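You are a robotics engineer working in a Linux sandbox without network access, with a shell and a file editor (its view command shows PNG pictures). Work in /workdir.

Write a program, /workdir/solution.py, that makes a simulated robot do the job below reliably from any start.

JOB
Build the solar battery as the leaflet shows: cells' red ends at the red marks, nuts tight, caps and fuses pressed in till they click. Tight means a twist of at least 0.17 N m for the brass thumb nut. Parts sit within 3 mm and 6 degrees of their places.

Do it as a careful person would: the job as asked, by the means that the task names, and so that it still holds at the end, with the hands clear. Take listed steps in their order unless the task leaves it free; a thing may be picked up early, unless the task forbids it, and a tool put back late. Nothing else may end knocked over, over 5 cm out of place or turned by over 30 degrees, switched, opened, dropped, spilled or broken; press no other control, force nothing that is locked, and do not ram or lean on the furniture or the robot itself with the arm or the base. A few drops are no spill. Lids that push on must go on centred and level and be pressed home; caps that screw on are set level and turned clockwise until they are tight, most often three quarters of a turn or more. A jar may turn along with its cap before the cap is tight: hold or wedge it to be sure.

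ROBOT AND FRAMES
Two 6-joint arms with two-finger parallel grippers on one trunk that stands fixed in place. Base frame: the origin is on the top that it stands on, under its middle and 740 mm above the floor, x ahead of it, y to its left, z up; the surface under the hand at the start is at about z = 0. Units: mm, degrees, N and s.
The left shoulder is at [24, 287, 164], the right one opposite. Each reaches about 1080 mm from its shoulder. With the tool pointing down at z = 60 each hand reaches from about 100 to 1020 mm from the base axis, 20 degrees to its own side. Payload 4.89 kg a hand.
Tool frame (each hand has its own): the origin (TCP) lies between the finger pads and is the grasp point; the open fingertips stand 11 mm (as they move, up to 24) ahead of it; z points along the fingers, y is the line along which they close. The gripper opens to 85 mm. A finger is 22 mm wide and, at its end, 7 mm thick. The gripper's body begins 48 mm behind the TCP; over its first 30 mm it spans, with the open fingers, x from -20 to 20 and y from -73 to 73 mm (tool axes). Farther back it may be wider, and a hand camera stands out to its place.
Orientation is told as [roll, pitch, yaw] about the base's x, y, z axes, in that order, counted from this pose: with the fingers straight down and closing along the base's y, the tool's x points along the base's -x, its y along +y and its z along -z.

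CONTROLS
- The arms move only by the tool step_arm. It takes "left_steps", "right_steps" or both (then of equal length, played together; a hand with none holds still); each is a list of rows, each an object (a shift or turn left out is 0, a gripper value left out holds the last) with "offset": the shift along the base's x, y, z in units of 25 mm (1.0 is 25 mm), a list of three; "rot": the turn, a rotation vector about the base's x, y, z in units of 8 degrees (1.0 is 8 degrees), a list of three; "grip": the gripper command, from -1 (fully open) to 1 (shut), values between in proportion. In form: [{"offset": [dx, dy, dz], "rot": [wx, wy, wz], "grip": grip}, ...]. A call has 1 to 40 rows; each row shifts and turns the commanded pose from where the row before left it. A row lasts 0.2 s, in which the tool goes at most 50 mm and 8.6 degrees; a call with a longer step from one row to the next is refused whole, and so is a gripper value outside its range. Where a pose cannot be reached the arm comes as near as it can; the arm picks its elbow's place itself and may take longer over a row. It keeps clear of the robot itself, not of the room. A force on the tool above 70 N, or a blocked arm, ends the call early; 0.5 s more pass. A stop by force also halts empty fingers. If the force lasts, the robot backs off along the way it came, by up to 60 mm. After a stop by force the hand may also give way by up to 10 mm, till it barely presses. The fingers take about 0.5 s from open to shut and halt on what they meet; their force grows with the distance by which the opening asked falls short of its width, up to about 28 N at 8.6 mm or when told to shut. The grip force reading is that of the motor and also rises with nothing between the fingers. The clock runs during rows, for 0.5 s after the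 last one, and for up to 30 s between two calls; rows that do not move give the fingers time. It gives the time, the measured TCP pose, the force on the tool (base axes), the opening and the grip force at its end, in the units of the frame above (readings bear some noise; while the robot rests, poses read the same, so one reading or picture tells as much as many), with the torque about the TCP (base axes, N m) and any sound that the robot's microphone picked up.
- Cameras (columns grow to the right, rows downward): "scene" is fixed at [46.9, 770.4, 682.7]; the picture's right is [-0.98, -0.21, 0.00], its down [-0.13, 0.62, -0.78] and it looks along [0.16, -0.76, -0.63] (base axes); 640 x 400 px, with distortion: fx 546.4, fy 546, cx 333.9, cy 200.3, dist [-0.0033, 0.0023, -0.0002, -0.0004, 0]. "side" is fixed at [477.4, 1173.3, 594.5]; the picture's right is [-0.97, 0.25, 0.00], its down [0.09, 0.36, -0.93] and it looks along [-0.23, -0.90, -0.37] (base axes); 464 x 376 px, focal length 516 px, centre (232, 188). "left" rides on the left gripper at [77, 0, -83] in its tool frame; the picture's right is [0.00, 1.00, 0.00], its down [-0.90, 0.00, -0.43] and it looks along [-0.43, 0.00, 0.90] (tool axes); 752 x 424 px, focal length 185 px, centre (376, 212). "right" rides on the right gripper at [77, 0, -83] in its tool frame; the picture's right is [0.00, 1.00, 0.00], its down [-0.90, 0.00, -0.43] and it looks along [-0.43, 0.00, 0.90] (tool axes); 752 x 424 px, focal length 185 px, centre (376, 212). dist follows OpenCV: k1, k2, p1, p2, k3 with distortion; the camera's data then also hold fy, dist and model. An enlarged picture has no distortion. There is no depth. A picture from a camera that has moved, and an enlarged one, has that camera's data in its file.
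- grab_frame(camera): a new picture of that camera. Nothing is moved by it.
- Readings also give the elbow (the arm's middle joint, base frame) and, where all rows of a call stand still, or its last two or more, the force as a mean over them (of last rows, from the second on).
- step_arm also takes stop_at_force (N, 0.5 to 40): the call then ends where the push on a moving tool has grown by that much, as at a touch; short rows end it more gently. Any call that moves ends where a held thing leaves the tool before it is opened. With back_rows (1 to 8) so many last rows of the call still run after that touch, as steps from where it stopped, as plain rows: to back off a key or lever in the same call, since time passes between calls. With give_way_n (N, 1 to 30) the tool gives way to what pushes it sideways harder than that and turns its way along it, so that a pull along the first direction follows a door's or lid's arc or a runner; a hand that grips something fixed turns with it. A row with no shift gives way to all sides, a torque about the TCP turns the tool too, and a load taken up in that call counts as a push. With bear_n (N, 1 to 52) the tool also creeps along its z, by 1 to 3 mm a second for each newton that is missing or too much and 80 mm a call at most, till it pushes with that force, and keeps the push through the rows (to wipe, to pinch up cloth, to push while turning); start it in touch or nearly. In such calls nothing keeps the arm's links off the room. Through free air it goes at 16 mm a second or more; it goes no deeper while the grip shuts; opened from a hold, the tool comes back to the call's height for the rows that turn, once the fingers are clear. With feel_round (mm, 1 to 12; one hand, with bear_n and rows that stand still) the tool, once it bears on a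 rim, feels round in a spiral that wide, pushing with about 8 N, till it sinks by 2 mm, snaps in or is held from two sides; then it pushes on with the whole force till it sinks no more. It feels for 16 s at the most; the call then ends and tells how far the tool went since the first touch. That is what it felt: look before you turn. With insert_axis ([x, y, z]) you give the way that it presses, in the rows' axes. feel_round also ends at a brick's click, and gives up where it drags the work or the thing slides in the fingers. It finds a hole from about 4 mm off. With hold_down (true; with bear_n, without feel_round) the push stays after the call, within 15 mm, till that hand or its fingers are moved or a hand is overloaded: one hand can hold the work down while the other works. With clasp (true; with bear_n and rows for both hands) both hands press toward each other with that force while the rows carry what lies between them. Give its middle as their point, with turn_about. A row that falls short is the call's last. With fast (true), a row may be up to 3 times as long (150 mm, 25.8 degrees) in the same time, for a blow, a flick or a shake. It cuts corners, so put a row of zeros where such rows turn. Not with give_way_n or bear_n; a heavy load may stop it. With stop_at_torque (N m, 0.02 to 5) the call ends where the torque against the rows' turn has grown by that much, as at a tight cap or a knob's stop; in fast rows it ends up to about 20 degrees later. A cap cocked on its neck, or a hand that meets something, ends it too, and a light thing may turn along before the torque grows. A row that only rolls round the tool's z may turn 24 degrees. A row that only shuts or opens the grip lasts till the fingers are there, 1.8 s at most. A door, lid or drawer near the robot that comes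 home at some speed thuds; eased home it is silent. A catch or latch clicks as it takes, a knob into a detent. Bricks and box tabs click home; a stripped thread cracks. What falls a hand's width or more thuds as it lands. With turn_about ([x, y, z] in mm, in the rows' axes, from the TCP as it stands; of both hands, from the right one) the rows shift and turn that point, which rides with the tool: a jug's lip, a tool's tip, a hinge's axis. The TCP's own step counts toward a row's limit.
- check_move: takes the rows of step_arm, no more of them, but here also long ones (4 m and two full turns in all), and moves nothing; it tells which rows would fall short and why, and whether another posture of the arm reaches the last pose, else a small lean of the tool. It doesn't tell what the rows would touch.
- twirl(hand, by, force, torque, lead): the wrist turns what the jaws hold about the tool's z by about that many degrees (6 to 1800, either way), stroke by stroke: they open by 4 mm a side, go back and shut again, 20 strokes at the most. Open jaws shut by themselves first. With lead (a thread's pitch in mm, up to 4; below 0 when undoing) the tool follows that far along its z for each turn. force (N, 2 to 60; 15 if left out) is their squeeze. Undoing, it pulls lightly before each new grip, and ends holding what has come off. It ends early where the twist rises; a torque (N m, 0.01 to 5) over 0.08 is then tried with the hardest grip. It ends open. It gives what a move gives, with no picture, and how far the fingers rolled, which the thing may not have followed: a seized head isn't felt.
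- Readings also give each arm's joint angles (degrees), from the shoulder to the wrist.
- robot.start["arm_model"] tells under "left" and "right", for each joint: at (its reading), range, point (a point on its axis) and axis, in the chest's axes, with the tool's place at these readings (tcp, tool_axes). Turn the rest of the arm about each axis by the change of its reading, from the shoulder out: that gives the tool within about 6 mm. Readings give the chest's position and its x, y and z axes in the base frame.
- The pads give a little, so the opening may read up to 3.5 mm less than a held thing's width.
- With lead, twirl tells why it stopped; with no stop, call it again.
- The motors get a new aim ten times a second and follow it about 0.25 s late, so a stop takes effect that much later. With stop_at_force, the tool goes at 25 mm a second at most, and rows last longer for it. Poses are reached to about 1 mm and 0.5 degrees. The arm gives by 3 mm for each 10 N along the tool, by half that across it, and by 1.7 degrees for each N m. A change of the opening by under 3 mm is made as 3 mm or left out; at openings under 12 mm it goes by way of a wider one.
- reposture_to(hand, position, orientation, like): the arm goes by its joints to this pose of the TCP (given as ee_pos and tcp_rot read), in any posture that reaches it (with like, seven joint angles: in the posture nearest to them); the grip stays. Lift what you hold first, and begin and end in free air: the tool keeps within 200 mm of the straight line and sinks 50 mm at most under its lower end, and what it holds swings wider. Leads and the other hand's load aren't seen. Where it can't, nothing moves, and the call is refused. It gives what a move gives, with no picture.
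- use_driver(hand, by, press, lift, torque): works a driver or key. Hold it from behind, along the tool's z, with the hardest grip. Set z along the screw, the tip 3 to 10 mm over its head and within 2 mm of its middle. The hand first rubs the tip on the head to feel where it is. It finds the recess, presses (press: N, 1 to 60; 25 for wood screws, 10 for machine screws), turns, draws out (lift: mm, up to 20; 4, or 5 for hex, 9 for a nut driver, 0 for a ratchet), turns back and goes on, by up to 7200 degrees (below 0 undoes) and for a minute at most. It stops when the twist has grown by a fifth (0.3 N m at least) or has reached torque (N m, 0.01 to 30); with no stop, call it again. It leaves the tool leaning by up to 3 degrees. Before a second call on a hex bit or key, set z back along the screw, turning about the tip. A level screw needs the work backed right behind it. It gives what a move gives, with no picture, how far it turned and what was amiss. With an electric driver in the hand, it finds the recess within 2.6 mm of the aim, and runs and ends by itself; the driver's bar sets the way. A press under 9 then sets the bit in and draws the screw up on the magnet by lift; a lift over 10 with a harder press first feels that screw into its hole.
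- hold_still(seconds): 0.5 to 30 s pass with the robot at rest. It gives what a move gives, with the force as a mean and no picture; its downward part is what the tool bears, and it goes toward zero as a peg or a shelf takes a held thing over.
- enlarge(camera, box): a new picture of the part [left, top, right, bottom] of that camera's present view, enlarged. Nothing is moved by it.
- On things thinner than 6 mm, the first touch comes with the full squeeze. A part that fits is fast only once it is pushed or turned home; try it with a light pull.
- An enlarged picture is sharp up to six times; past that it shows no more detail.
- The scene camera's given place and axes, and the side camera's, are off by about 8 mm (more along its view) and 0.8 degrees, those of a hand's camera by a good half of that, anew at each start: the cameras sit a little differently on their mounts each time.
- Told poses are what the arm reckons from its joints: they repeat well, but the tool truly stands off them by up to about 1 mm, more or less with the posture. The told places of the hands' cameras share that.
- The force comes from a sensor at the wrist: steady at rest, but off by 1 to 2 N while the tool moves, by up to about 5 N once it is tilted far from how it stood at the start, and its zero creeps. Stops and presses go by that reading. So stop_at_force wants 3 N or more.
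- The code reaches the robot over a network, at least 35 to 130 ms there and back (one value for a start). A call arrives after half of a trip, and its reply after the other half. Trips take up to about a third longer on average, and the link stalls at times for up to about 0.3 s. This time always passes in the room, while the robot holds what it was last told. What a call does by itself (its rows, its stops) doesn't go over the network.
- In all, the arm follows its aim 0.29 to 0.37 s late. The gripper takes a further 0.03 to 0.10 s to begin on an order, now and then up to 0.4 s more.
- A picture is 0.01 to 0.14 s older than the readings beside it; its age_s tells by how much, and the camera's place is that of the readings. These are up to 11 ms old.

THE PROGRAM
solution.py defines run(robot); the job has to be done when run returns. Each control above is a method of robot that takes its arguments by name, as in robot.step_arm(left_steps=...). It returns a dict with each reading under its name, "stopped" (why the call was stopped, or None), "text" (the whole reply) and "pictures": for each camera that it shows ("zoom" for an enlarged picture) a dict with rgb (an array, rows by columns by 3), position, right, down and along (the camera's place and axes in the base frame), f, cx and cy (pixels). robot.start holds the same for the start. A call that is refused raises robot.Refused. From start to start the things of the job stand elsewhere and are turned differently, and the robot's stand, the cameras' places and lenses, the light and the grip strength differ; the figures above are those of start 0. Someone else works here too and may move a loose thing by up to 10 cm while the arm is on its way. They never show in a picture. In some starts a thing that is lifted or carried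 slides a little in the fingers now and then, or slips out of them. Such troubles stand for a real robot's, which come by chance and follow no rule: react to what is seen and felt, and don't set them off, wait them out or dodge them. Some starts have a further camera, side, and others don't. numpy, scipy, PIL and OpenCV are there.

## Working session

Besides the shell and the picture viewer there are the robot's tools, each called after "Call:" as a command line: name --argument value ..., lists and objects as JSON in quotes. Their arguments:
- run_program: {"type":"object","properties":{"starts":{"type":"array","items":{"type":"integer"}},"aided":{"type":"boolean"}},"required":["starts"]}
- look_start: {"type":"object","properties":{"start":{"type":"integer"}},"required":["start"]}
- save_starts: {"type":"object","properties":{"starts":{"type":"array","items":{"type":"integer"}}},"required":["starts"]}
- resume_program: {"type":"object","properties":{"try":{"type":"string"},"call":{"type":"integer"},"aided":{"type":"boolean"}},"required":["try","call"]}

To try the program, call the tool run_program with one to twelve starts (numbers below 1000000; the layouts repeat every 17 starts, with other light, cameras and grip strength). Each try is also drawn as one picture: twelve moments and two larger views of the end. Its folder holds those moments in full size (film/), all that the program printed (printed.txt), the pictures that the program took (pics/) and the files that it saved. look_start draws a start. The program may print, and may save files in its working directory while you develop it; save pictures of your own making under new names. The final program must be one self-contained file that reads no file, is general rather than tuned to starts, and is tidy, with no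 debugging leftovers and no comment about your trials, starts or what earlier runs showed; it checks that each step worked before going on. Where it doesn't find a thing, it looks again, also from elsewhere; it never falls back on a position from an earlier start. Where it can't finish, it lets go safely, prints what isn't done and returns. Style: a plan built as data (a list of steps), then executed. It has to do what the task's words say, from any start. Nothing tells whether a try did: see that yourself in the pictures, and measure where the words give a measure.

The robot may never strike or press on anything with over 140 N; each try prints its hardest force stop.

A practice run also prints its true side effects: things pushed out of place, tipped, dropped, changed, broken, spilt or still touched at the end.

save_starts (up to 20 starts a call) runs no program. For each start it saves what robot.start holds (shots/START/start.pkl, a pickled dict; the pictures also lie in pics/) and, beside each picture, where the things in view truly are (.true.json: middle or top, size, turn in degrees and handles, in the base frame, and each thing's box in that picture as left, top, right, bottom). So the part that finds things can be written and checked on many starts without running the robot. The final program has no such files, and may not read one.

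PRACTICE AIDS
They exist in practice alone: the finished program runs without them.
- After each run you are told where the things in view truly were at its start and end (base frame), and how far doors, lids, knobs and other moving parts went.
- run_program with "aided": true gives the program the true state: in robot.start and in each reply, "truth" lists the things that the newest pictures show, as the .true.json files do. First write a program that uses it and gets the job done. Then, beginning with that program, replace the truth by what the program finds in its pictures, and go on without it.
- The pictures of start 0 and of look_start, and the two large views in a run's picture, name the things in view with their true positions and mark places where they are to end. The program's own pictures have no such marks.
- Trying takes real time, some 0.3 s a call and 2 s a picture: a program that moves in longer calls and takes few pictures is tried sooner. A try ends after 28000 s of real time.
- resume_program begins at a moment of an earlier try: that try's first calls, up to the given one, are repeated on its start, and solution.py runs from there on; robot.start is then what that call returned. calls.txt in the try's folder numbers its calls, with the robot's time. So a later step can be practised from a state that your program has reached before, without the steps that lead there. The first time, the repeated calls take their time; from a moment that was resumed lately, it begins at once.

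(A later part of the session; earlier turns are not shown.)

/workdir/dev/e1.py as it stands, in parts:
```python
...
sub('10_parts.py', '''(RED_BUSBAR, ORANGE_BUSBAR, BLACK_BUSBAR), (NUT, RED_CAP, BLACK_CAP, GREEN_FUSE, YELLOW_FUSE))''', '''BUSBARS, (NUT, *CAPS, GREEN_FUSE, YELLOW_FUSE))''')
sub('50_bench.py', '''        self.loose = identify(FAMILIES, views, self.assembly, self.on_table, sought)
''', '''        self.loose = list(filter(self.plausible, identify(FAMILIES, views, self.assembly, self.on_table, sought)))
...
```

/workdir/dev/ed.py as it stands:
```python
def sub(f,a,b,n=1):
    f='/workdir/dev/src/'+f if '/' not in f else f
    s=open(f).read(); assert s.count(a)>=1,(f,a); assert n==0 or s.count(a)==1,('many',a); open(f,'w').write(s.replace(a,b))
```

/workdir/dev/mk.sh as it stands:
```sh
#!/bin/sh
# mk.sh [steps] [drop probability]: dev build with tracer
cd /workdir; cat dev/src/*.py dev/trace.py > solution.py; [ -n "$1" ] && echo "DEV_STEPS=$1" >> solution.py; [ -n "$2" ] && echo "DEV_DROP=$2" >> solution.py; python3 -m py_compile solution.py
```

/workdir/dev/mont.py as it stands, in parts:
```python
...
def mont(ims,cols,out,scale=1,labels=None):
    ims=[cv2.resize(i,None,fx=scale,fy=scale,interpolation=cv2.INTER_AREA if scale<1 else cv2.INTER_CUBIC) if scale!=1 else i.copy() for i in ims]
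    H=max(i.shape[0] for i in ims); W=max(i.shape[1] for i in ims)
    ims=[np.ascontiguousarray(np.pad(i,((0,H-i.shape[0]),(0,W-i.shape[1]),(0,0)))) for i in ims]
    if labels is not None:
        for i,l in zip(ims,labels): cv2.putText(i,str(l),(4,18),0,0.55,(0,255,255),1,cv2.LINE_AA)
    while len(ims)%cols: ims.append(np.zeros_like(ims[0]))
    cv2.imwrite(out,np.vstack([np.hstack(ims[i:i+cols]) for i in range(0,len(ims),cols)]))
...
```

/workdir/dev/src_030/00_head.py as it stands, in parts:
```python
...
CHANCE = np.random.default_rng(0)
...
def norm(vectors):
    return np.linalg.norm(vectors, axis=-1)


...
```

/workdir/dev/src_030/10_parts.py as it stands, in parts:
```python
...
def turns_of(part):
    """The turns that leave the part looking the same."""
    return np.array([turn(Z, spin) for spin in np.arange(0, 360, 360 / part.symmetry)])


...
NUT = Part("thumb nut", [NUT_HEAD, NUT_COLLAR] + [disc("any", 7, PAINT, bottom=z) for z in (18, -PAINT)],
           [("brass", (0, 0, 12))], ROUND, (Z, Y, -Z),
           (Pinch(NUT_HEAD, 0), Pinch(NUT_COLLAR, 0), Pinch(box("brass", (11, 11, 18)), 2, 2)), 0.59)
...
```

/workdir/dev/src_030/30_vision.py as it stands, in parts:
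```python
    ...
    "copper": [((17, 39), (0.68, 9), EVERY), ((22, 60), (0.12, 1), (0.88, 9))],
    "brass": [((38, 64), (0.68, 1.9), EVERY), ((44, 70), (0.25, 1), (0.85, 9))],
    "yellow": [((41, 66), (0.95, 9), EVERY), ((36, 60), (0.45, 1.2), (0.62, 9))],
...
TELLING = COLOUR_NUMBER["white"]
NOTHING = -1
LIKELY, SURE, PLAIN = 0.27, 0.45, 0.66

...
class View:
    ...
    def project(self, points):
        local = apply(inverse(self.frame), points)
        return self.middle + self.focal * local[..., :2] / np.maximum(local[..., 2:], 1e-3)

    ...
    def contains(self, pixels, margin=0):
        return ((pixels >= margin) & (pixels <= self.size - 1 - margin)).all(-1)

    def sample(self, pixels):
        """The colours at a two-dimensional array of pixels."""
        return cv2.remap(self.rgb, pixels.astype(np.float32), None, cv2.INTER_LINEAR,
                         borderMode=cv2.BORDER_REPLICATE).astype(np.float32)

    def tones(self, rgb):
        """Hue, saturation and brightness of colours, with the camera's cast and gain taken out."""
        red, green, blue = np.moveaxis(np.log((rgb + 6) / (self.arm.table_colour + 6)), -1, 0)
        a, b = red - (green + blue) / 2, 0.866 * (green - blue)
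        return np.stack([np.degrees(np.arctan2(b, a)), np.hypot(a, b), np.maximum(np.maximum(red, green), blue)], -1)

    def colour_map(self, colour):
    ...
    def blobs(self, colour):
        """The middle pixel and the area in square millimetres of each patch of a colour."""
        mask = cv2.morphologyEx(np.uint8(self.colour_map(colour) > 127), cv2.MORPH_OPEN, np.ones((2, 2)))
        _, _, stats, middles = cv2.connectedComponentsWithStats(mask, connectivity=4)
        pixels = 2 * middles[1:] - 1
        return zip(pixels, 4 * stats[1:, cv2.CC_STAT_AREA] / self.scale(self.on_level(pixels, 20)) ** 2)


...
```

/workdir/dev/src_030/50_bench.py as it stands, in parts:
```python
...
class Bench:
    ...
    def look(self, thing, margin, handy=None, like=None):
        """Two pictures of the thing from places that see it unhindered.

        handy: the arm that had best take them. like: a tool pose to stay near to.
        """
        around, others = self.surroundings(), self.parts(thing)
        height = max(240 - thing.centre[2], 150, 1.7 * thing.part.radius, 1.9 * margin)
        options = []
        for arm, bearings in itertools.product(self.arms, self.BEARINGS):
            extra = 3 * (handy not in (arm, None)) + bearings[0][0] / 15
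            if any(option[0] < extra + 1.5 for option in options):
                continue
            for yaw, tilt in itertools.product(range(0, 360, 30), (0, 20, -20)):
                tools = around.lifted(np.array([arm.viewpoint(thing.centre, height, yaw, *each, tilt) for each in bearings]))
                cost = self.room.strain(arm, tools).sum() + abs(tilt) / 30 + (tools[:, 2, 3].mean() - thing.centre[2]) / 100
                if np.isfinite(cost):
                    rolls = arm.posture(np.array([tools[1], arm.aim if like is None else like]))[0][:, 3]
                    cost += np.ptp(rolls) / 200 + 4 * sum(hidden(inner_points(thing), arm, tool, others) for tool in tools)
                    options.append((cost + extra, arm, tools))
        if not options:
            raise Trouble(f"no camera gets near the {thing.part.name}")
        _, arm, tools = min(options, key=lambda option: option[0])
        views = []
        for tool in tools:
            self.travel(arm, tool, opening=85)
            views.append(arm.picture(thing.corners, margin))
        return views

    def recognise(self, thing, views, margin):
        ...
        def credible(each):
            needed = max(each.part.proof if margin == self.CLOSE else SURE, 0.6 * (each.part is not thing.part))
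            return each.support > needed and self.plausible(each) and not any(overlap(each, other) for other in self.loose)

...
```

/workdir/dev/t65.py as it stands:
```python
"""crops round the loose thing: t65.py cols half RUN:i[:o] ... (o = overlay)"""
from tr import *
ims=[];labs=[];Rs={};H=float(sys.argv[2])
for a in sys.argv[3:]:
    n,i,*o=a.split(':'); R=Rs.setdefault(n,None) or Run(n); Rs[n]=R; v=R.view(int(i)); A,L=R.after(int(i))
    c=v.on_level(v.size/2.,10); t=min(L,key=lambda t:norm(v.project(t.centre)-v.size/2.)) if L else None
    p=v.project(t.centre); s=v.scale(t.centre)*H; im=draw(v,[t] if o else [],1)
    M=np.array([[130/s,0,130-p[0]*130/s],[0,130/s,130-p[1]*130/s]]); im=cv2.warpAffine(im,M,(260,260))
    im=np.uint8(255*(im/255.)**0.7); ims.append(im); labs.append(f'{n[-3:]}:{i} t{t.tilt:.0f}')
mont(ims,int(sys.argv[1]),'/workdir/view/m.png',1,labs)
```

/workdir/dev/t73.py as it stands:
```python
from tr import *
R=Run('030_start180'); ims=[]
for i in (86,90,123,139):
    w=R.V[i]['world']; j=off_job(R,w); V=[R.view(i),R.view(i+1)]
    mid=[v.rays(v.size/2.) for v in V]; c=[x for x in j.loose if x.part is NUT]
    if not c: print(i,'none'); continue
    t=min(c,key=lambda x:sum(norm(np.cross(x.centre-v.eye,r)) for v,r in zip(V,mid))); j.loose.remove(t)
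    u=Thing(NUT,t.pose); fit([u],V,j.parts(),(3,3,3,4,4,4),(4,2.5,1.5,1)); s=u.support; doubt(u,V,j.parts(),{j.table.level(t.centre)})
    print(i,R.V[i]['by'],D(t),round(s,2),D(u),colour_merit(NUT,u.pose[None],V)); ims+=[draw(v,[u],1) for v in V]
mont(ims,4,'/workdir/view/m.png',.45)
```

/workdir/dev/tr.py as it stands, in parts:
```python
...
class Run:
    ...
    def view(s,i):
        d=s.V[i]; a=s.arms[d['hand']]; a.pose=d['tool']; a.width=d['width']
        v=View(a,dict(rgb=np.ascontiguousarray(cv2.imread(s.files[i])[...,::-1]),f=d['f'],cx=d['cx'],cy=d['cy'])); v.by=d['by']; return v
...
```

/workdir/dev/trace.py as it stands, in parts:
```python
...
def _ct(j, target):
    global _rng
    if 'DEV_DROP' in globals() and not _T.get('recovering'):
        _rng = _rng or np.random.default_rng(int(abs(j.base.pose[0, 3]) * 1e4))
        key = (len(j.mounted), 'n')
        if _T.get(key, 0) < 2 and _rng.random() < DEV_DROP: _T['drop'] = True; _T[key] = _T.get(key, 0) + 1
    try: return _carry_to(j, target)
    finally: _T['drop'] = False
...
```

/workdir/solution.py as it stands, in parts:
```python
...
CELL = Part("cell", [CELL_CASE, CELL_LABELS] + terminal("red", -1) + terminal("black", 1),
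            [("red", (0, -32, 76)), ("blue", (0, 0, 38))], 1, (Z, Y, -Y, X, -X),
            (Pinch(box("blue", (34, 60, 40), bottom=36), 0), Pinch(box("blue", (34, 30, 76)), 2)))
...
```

```bash
cd /workdir/dev && cat > t75.py <<'EOF'
from tr import *
ims=[]
for s in (180,179,181,173):
    R=Run(f'030_start{s}'); idx=[i for i,v in enumerate(R.V) if v['by']=='sweep'][:12]; late=[i for i,v in enumerate(R.V) if v['by']=='look'][-8]
    best=sorted(idx,key=lambda i:-(R.view(i).rgb[...,:2].min(-1)>240).sum())[:2]
    for i in best+[late]:
        v=R.view(i); im=v.rgb.copy(); f=im.astype(int); g=(f[...,:2].min(-1)>240); im[g&(f[...,2]<f[...,1]-18)]=(255,0,255); im[g&(f[...,2]>=f[...,1]-18)]=(0,255,255); ims.append(im)
mont(ims,3,'/workdir/view/m.png',.55)
EOF
python3 t75.py
```

```text
(no output)
```

View /workdir/view/m.png

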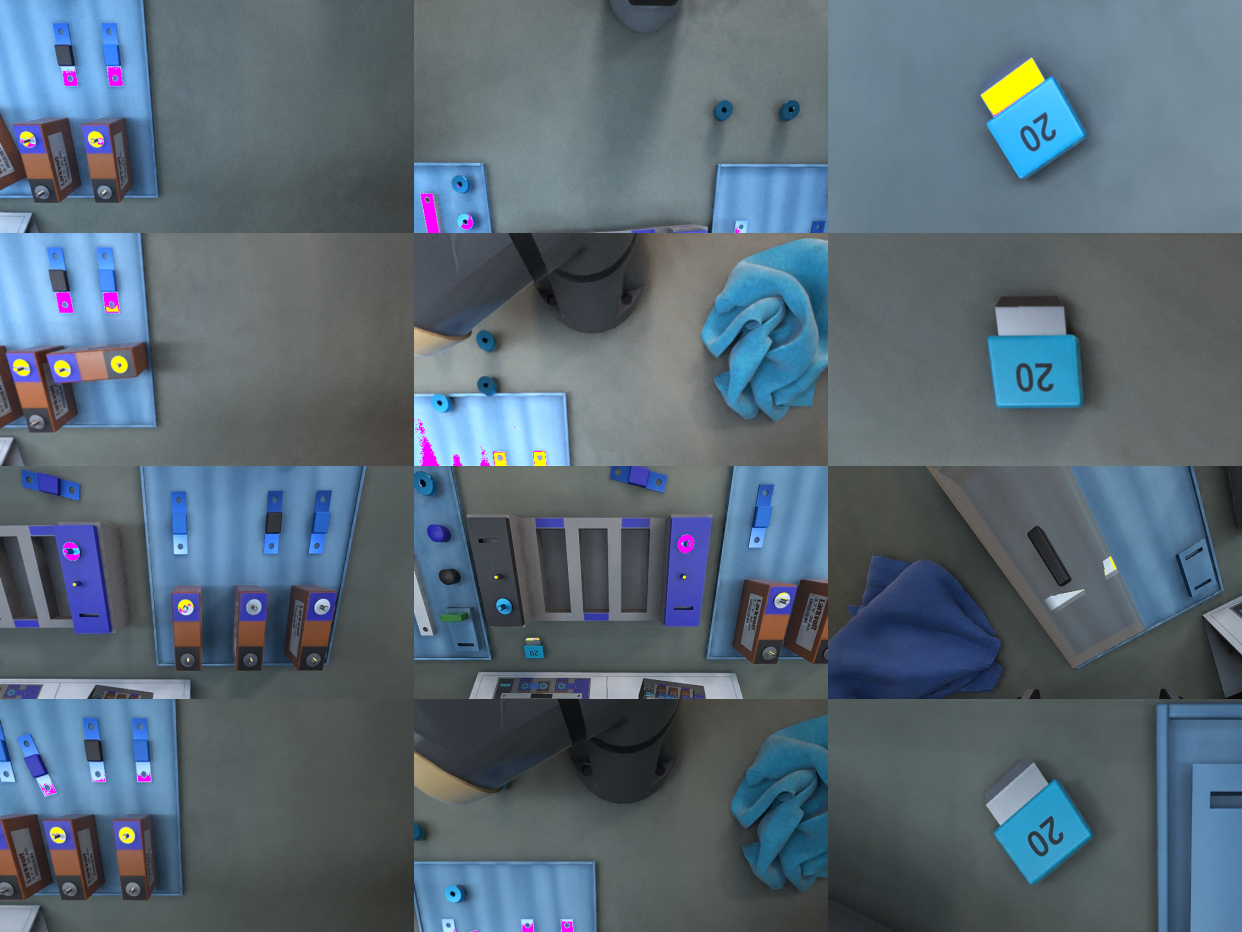

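```bash
cd /workdir/dev && R="030_start179 030_start180 030_start181 030_start173 030_start175 027_start150 027_start151" && (python3 t18.py $R > /tmp/t18_a.txt 2>&1 &) ; sleep 8; cd /workdir/dev && cat > e5.py <<'EOF'
from ed import sub
sub('30_vision.py', '((44, 70), (0.25, 1), (0.85, 9))]', '((44, 70), (0.15, 1), (0.85, 9))]')
sub('30_vision.py', '''NOTHING = -1
''', '''GLARE = np.float32([52, 0.2, 1.1])
NOTHING = -1
''')
sub('30_vision.py', '''        """Hue, saturation and brightness of colours, with the camera's cast and gain taken out."""
''', '''        """Hue, saturation and brightness of colours, without the camera's cast and gain; glare suits any metal."""
''')
sub('30_vision.py', '''        return np.stack([np.degrees(np.arctan2(b, a)), np.hypot(a, b), np.maximum(np.maximum(red, green), blue)], -1)
''', '''        tones = np.stack([np.degrees(np.arctan2(b, a)), np.hypot(a, b), np.maximum(np.maximum(red, green), blue)], -1)
        tones[(rgb[..., 0] > 240) & (rgb[..., 1] > 240) & (rgb[..., 2] > 150)] = GLARE
        return tones
''')
EOF
PYTHONPATH=. python3 e5.py; python3 t73.py; python3 t18.py $R > /tmp/t18_b.txt 2>&1; sleep 20; grep -v "missed \[\] \[\]\|extra$\|odd$" /tmp/t18_a.txt | cut -c1-260; echo; grep -v "missed \[\] \[\]\|extra$\|odd$" /tmp/t18_b.txt | cut -c1-260
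```

```text
86 look thumb nut(143.4,199.3,7.4 t0 y5 q0.84 w0) 0.0 thumb nut(143.4,199.3,7.4 t0 y5 q0.00 w0) (array([0.]), array([0.]))
90 look thumb nut(143.4,199.3,7.4 t0 y5 q0.84 w0) 0.85 thumb nut(143.1,198.9,9.0 t3 y3 q0.85 w71) (array([302.29883995]), array([0.96331212]))
123 none
139 look thumb nut(240.0,-260.2,13.7 t0 y-28 q0.81 w0) 0.86 thumb nut(239.8,-260.2,14.1 t1 y-30 q0.86 w67) (array([317.86014267]), array([0.96740674]))
030_start179 cpu 27 back 540.0 3 min q 0.74 0.87 0.58 0.46 0.63 0.7 0.68 0.85 0.65 0.75 0.69
   odd yellow fuse(488,-177,3 t90 q0.69)
030_start180 cpu 26 back 548.0 3 min q 0.7 0.79 0.71 0.84 0.57 0.7 0.71 0.81 0.67 0.8 0.68
   extra black cap(485,-509,9 t90 q0.50)
   odd thumb nut(203,354,10 t15 q0.87) yellow fuse(483,-100,5 t90 q0.68)
030_start181 cpu 31 back 544.0 3 min q 0.8 0.88 0.72 0.84 0.79 0.8 0.61 0.91 0.76 0.78 0.76
   extra black cap(559,-203,16 t90 q0.45)
   odd thumb nut(188,382,12 t90 q0.61) yellow fuse(501,-162,4 t90 q0.76)
030_start173 cpu 26 back 540.0 3 min q 0.84 0.83 0.69 0.84 0.81 0.79 0.79 0.8 0.69 0.65 0.64
   odd yellow fuse(487,-186,8 t90 q0.64)
030_start175 cpu 26 back 540.0 3 min q 0.92 0.71 0.67 0.72 0.78 0.75 0.58 0.85 0.7 0.74 0.73
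   odd thumb nut(189,457,12 t90 q0.58) green fuse(438,-119,8 t108 q0.74) yellow fuse(505,-115,8 t106 q0.73)
027_start150 cpu 26 back 540.0 3 min q 0.88 0.76 0.67 0.52 0.78 0.73 0.71 0.85 0.73 0.8 0.67
   missed ['thumb nut(144,266,9 t0 q0.00)'] ['thumb nut']
   odd yellow fuse(493,63,5 t90 q0.67)
027_start151 cpu 25 back 540.0 3 min q 0.71 0.81 0.71 0.86 0.81 0.79 0.81 0.86 0.71 0.76 0.8
   extra black cap(275,-509,10 t90 q0.50)

030_start179 cpu 29 back 540.0 3 min q 0.74 0.87 0.58 0.79 0.71 0.79 0.68 0.85 0.65 0.75 0.69
   odd yellow fuse(488,-177,3 t90 q0.69)
030_start180 cpu 26 back 548.0 3 min q 0.7 0.79 0.71 0.84 0.53 0.77 0.71 0.81 0.67 0.8 0.68
   extra black cap(485,-509,9 t90 q0.50)
   odd orange busbar(325,155,6 t180 q0.53) thumb nut(203,354,10 t15 q0.87) yellow fuse(483,-100,5 t90 q0.68)
030_start181 cpu 30 back 544.0 3 min q 0.8 0.88 0.72 0.84 0.79 0.8 0.61 0.91 0.76 0.78 0.76
   extra black cap(559,-203,16 t90 q0.45)
   odd thumb nut(188,382,12 t90 q0.61) yellow fuse(501,-162,4 t90 q0.76)
030_start173 cpu 26 back 540.0 3 min q 0.84 0.83 0.69 0.84 0.82 0.79 0.79 0.8 0.69 0.65 0.64
   odd yellow fuse(487,-186,8 t90 q0.64)
030_start175 cpu 26 back 540.0 3 min q 0.92 0.71 0.67 0.77 0.78 0.75 0.58 0.85 0.7 0.74 0.73
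   odd thumb nut(189,457,12 t90 q0.58) green fuse(438,-119,8 t108 q0.74) yellow fuse(505,-115,8 t106 q0.73)
027_start150 cpu 26 back 540.0 3 min q 0.88 0.76 0.67 0.7 0.78 0.73 0.75 0.85 0.73 0.8 0.67
   missed ['thumb nut(144,266,9 t0 q0.00)'] ['thumb nut']
   odd yellow fuse(493,63,5 t90 q0.67)
027_start151 cpu 25 back 540.0 3 min q 0.71 0.81 0.71 0.86 0.82 0.79 0.81 0.86 0.71 0.76 0.8
   extra black cap(275,-509,10 t90 q0.50)
```

```bash
cd /workdir/dev && python3 t58.py '030_*' > /tmp/t58_n4.txt 2>&1; grep -v "inspects" /tmp/t58_n4.txt | cut -c10-200; cat > t76.py <<'EOF'
from tr import *
R=Run('027_start150'); ims=[]
for i in range(14):
    if R.V[i]['by']!='sweep': break
    v=R.view(i); p=v.project(np.array([144,266,14.]))
    if v.contains(p):
        x,y=p.astype(int); im=cv2.copyMakeBorder(v.rgb[...,::-1],50,50,50,50,cv2.BORDER_CONSTANT)[y:y+100,x:x+100]; ims.append(cv2.resize(im,None,fx=3,fy=3))
        print(i,[(np.round(q),round(a)) for q,a in v.blobs('brass') if norm(q-p)<30], v.tones(v.sample(v.project((np.array([144,266,18.])+8*turns_of(NUT)[::6,:3,0])[None]))).round(2).tolist())
mont(ims,4,'/workdir/view/m.png',1)
EOF
python3 t76.py | sed 's/\(\.[0-9][0-9]\)[0-9]*/\1/g'
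```

```text
172 103 HUNT 8s was thumb nut(463.1,63.3,11.8 t90 q0.63) -> thumb nut(463.1,63.3,11.8 t90 y-90 q0.63 w95)
172 137 HUNT 9s was green fuse(448.2,-260.5,23.1 t0 q0.60) -> green fuse(448.2,-260.5,23.1 t0 y90 q0.60 w94)
173 36 HUNT 18s was cell(451.0,324.7,50.6 t0 q0.66) -> cell(451.0,324.7,50.6 t0 y-90 q0.66 w303)
173 150  0s was thumb nut(230.8,133.3,10.8 t30 q0.64) -> thumb nut(229.3,135.1,16.1 t180 y1 q0.83 w83)
174 114 HUNT 7s was thumb nut(90.5,335.3,9.8 t0 q0.66) -> thumb nut(90.5,335.3,9.8 t0 y0 q0.66 w94)
174 118 HUNT 7s was thumb nut(90.5,335.3,10.2 t0 q0.69) -> thumb nut(90.4,335.4,9.9 t0 y66 q0.67 w94)
174 122 HUNT 7s was thumb nut(90.7,335.6,9.7 t0 q0.65) -> thumb nut(90.7,335.6,9.7 t0 y6 q0.65 w95)
174 126 HUNT 7s was thumb nut(90.4,335.5,10.1 t0 q0.63) -> thumb nut(90.4,335.5,10.1 t0 y-30 q0.63 w97)
174 128 HUNT 7s was thumb nut(90.4,335.5,10.1 t0 q0.66) -> thumb nut(90.5,335.6,9.9 t0 y30 q0.64 w95)
174 132 HUNT 7s was thumb nut(90.3,336.2,9.3 t0 q0.65) -> thumb nut(90.3,336.2,9.3 t0 y15 q0.65 w95)
175 188 HUNT 7s was black cap(396.2,-159.5,15.7 t0 q0.60) -> black cap(396.2,-159.5,15.7 t0 y-23 q0.60 w50)
178 30 HUNT 17s was cell(423.0,143.3,51.7 t0 q0.64) -> cell(423.0,143.3,51.7 t0 y95 q0.63 w344)
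178 132 HUNT 8s was green fuse(448.3,-260.1,23.3 t0 q0.63) -> green fuse(448.2,-259.9,23.0 t0 y90 q0.55 w92)
180 151 HUNT 7s was black cap(394.4,-220.3,9.3 t1 q0.73) -> black cap(394.3,-220.2,9.3 t0 y2 q0.65 w51)
181 135 HUNT 8s was thumb nut(187.2,382.8,10.9 t85 q0.70) -> thumb nut(187.8,382.7,11.0 t90 y-104 q0.65 w87)
182 135 HUNT 8s was green fuse(448.5,-260.3,22.8 t2 q0.65) -> green fuse(448.5,-260.3,22.8 t2 y90 q0.65 w82)
2 [(array([114., 203.]), 191)] [[[44.61, 1.08, -0.07], [46.43, 1.28, -0.17], [24.10, 0.34, -0.31], [26.43, 0.37, -0.20]]]
4 [(array([387., 194.]), 450)] [[[46.68, 1.25, 0.01], [45.40, 1.15, -0.02], [47.38, 1.23, -0.10], [46.24, 1.20, -0.03]]]
8 [(array([668., 197.]), 470)] [[[46.65, 1.20, -0.74], [46.22, 1.29, -0.82], [49.02, 1.41, -0.70], [47.59, 1.27, -0.56]]]
10 [(array([376., 208.]), 39)] [[[-157.88, 0.20, 0.03], [-155.22, 0.30, 0.01], [-159.49, 0.30, 0.02], [-153.61, 0.21, 0.01]]]
```

```bash
cd /workdir/dev && for p in "black cap" "red cap" "green fuse" "yellow fuse" "clamp bar" "guard" "busbar" "cell"; do echo -n "$p: "; grep -h "inspect .*-> [a-z ]*$p" ../runs/030*/trace.txt ../runs/027*/trace.txt | sed 's/.*->//' | grep -o "q[0-9.]*" | sort | head -8 | tr '\n' ' '; echo; done; python3 t65.py 4 60 030_start175:188:o 030_start175:189:o 030_start180:151:o 030_start180:152:o
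```

```text
black cap: q0.60 q0.66 q0.66 q0.69 q0.70 q0.71 q0.72 q0.72 
red cap: q0.81 q0.82 q0.84 q0.85 q0.86 q0.87 q0.88 q0.88 
green fuse: q0.60 q0.63 q0.65 q0.66 q0.68 q0.70 q0.70 q0.72 
yellow fuse: q0.67 q0.67 q0.68 q0.68 q0.69 q0.70 q0.70 q0.70 
clamp bar: q0.83 q0.86 q0.87 q0.87 q0.87 q0.88 q0.88 q0.88 
guard: q0.77 q0.78 q0.79 q0.79 q0.80 q0.80 q0.81 q0.81 
busbar: q0.61 q0.70 q0.71 q0.71 q0.72 q0.72 q0.74 q0.74 
cell: q0.64 q0.66 q0.68 q0.68 q0.68 q0.68 q0.69 q0.69 
```

View /workdir/view/m.png

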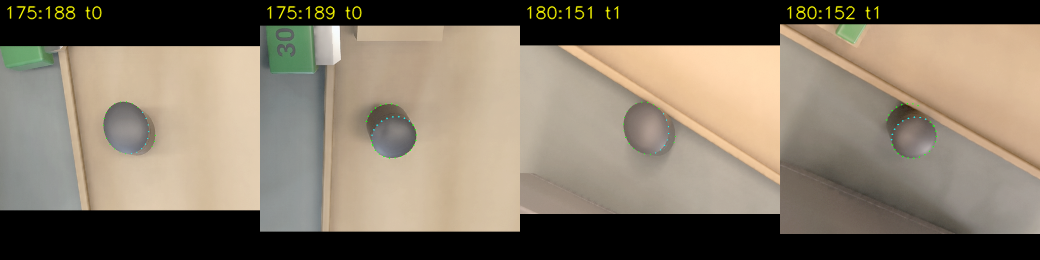

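```bash
cd /workdir/dev && cat > e6.py <<'EOF'
from ed import sub
sub('50_bench.py', '''            needed = max(each.part.proof if margin == self.CLOSE else SURE, 0.6 * (each.part is not thing.part))
''', '''            confirms = thing.support > thing.part.proof and norm(each.centre - thing.centre) < 6
            needed = each.part.proof - 0.08 * confirms if margin == self.CLOSE else SURE
            needed = needed if each.part is thing.part else 0.6
''')
sub('50_bench.py', '''                    options.append((cost + extra, arm, tools))
''', '''                    options.append((cost + extra + CHANCE.uniform(0, 0.25), arm, tools))
''')
sub('50_bench.py', '''        """Two pictures of the thing from places that see it unhindered.
''', '''        """Two pictures of the thing from places that see it unhindered, and not always from the same ones.
''')
EOF
PYTHONPATH=. python3 e6.py; python3 t36.py '030_*' 1 2>&1 | cut -c1-150
```

```text
176 L 6 red busbar [447.  90.   4.] 0 ['drag30/0', 'seat0.7'] 1.7
179 L 9 red busbar [334. 131.  11.] 1 ['drag30/0', 'seat0.8'] 2.2
179 L 9 first orange busbar [278.  67.   4.] 1 ['drag80/0', 'seat0.8'] 1.7
181 L 11 red busbar [280.  -3.   5.] 1 ['drag20/0', 'seat0.9'] 2.0
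```

```bash
cd /workdir/dev && sed -i "s/    if 'DEV_DROP' in globals() and not _T.get('recovering'):/    if 'DEV_DROP' in globals() and not _T.get('recovering') and j.held[0].part is not CELL:/" trace.py && ./mk.sh '[0,1,2,3,7,15,18]' 0.6 && grep -c "is not CELL:" ../solution.py
```

```text
1
```

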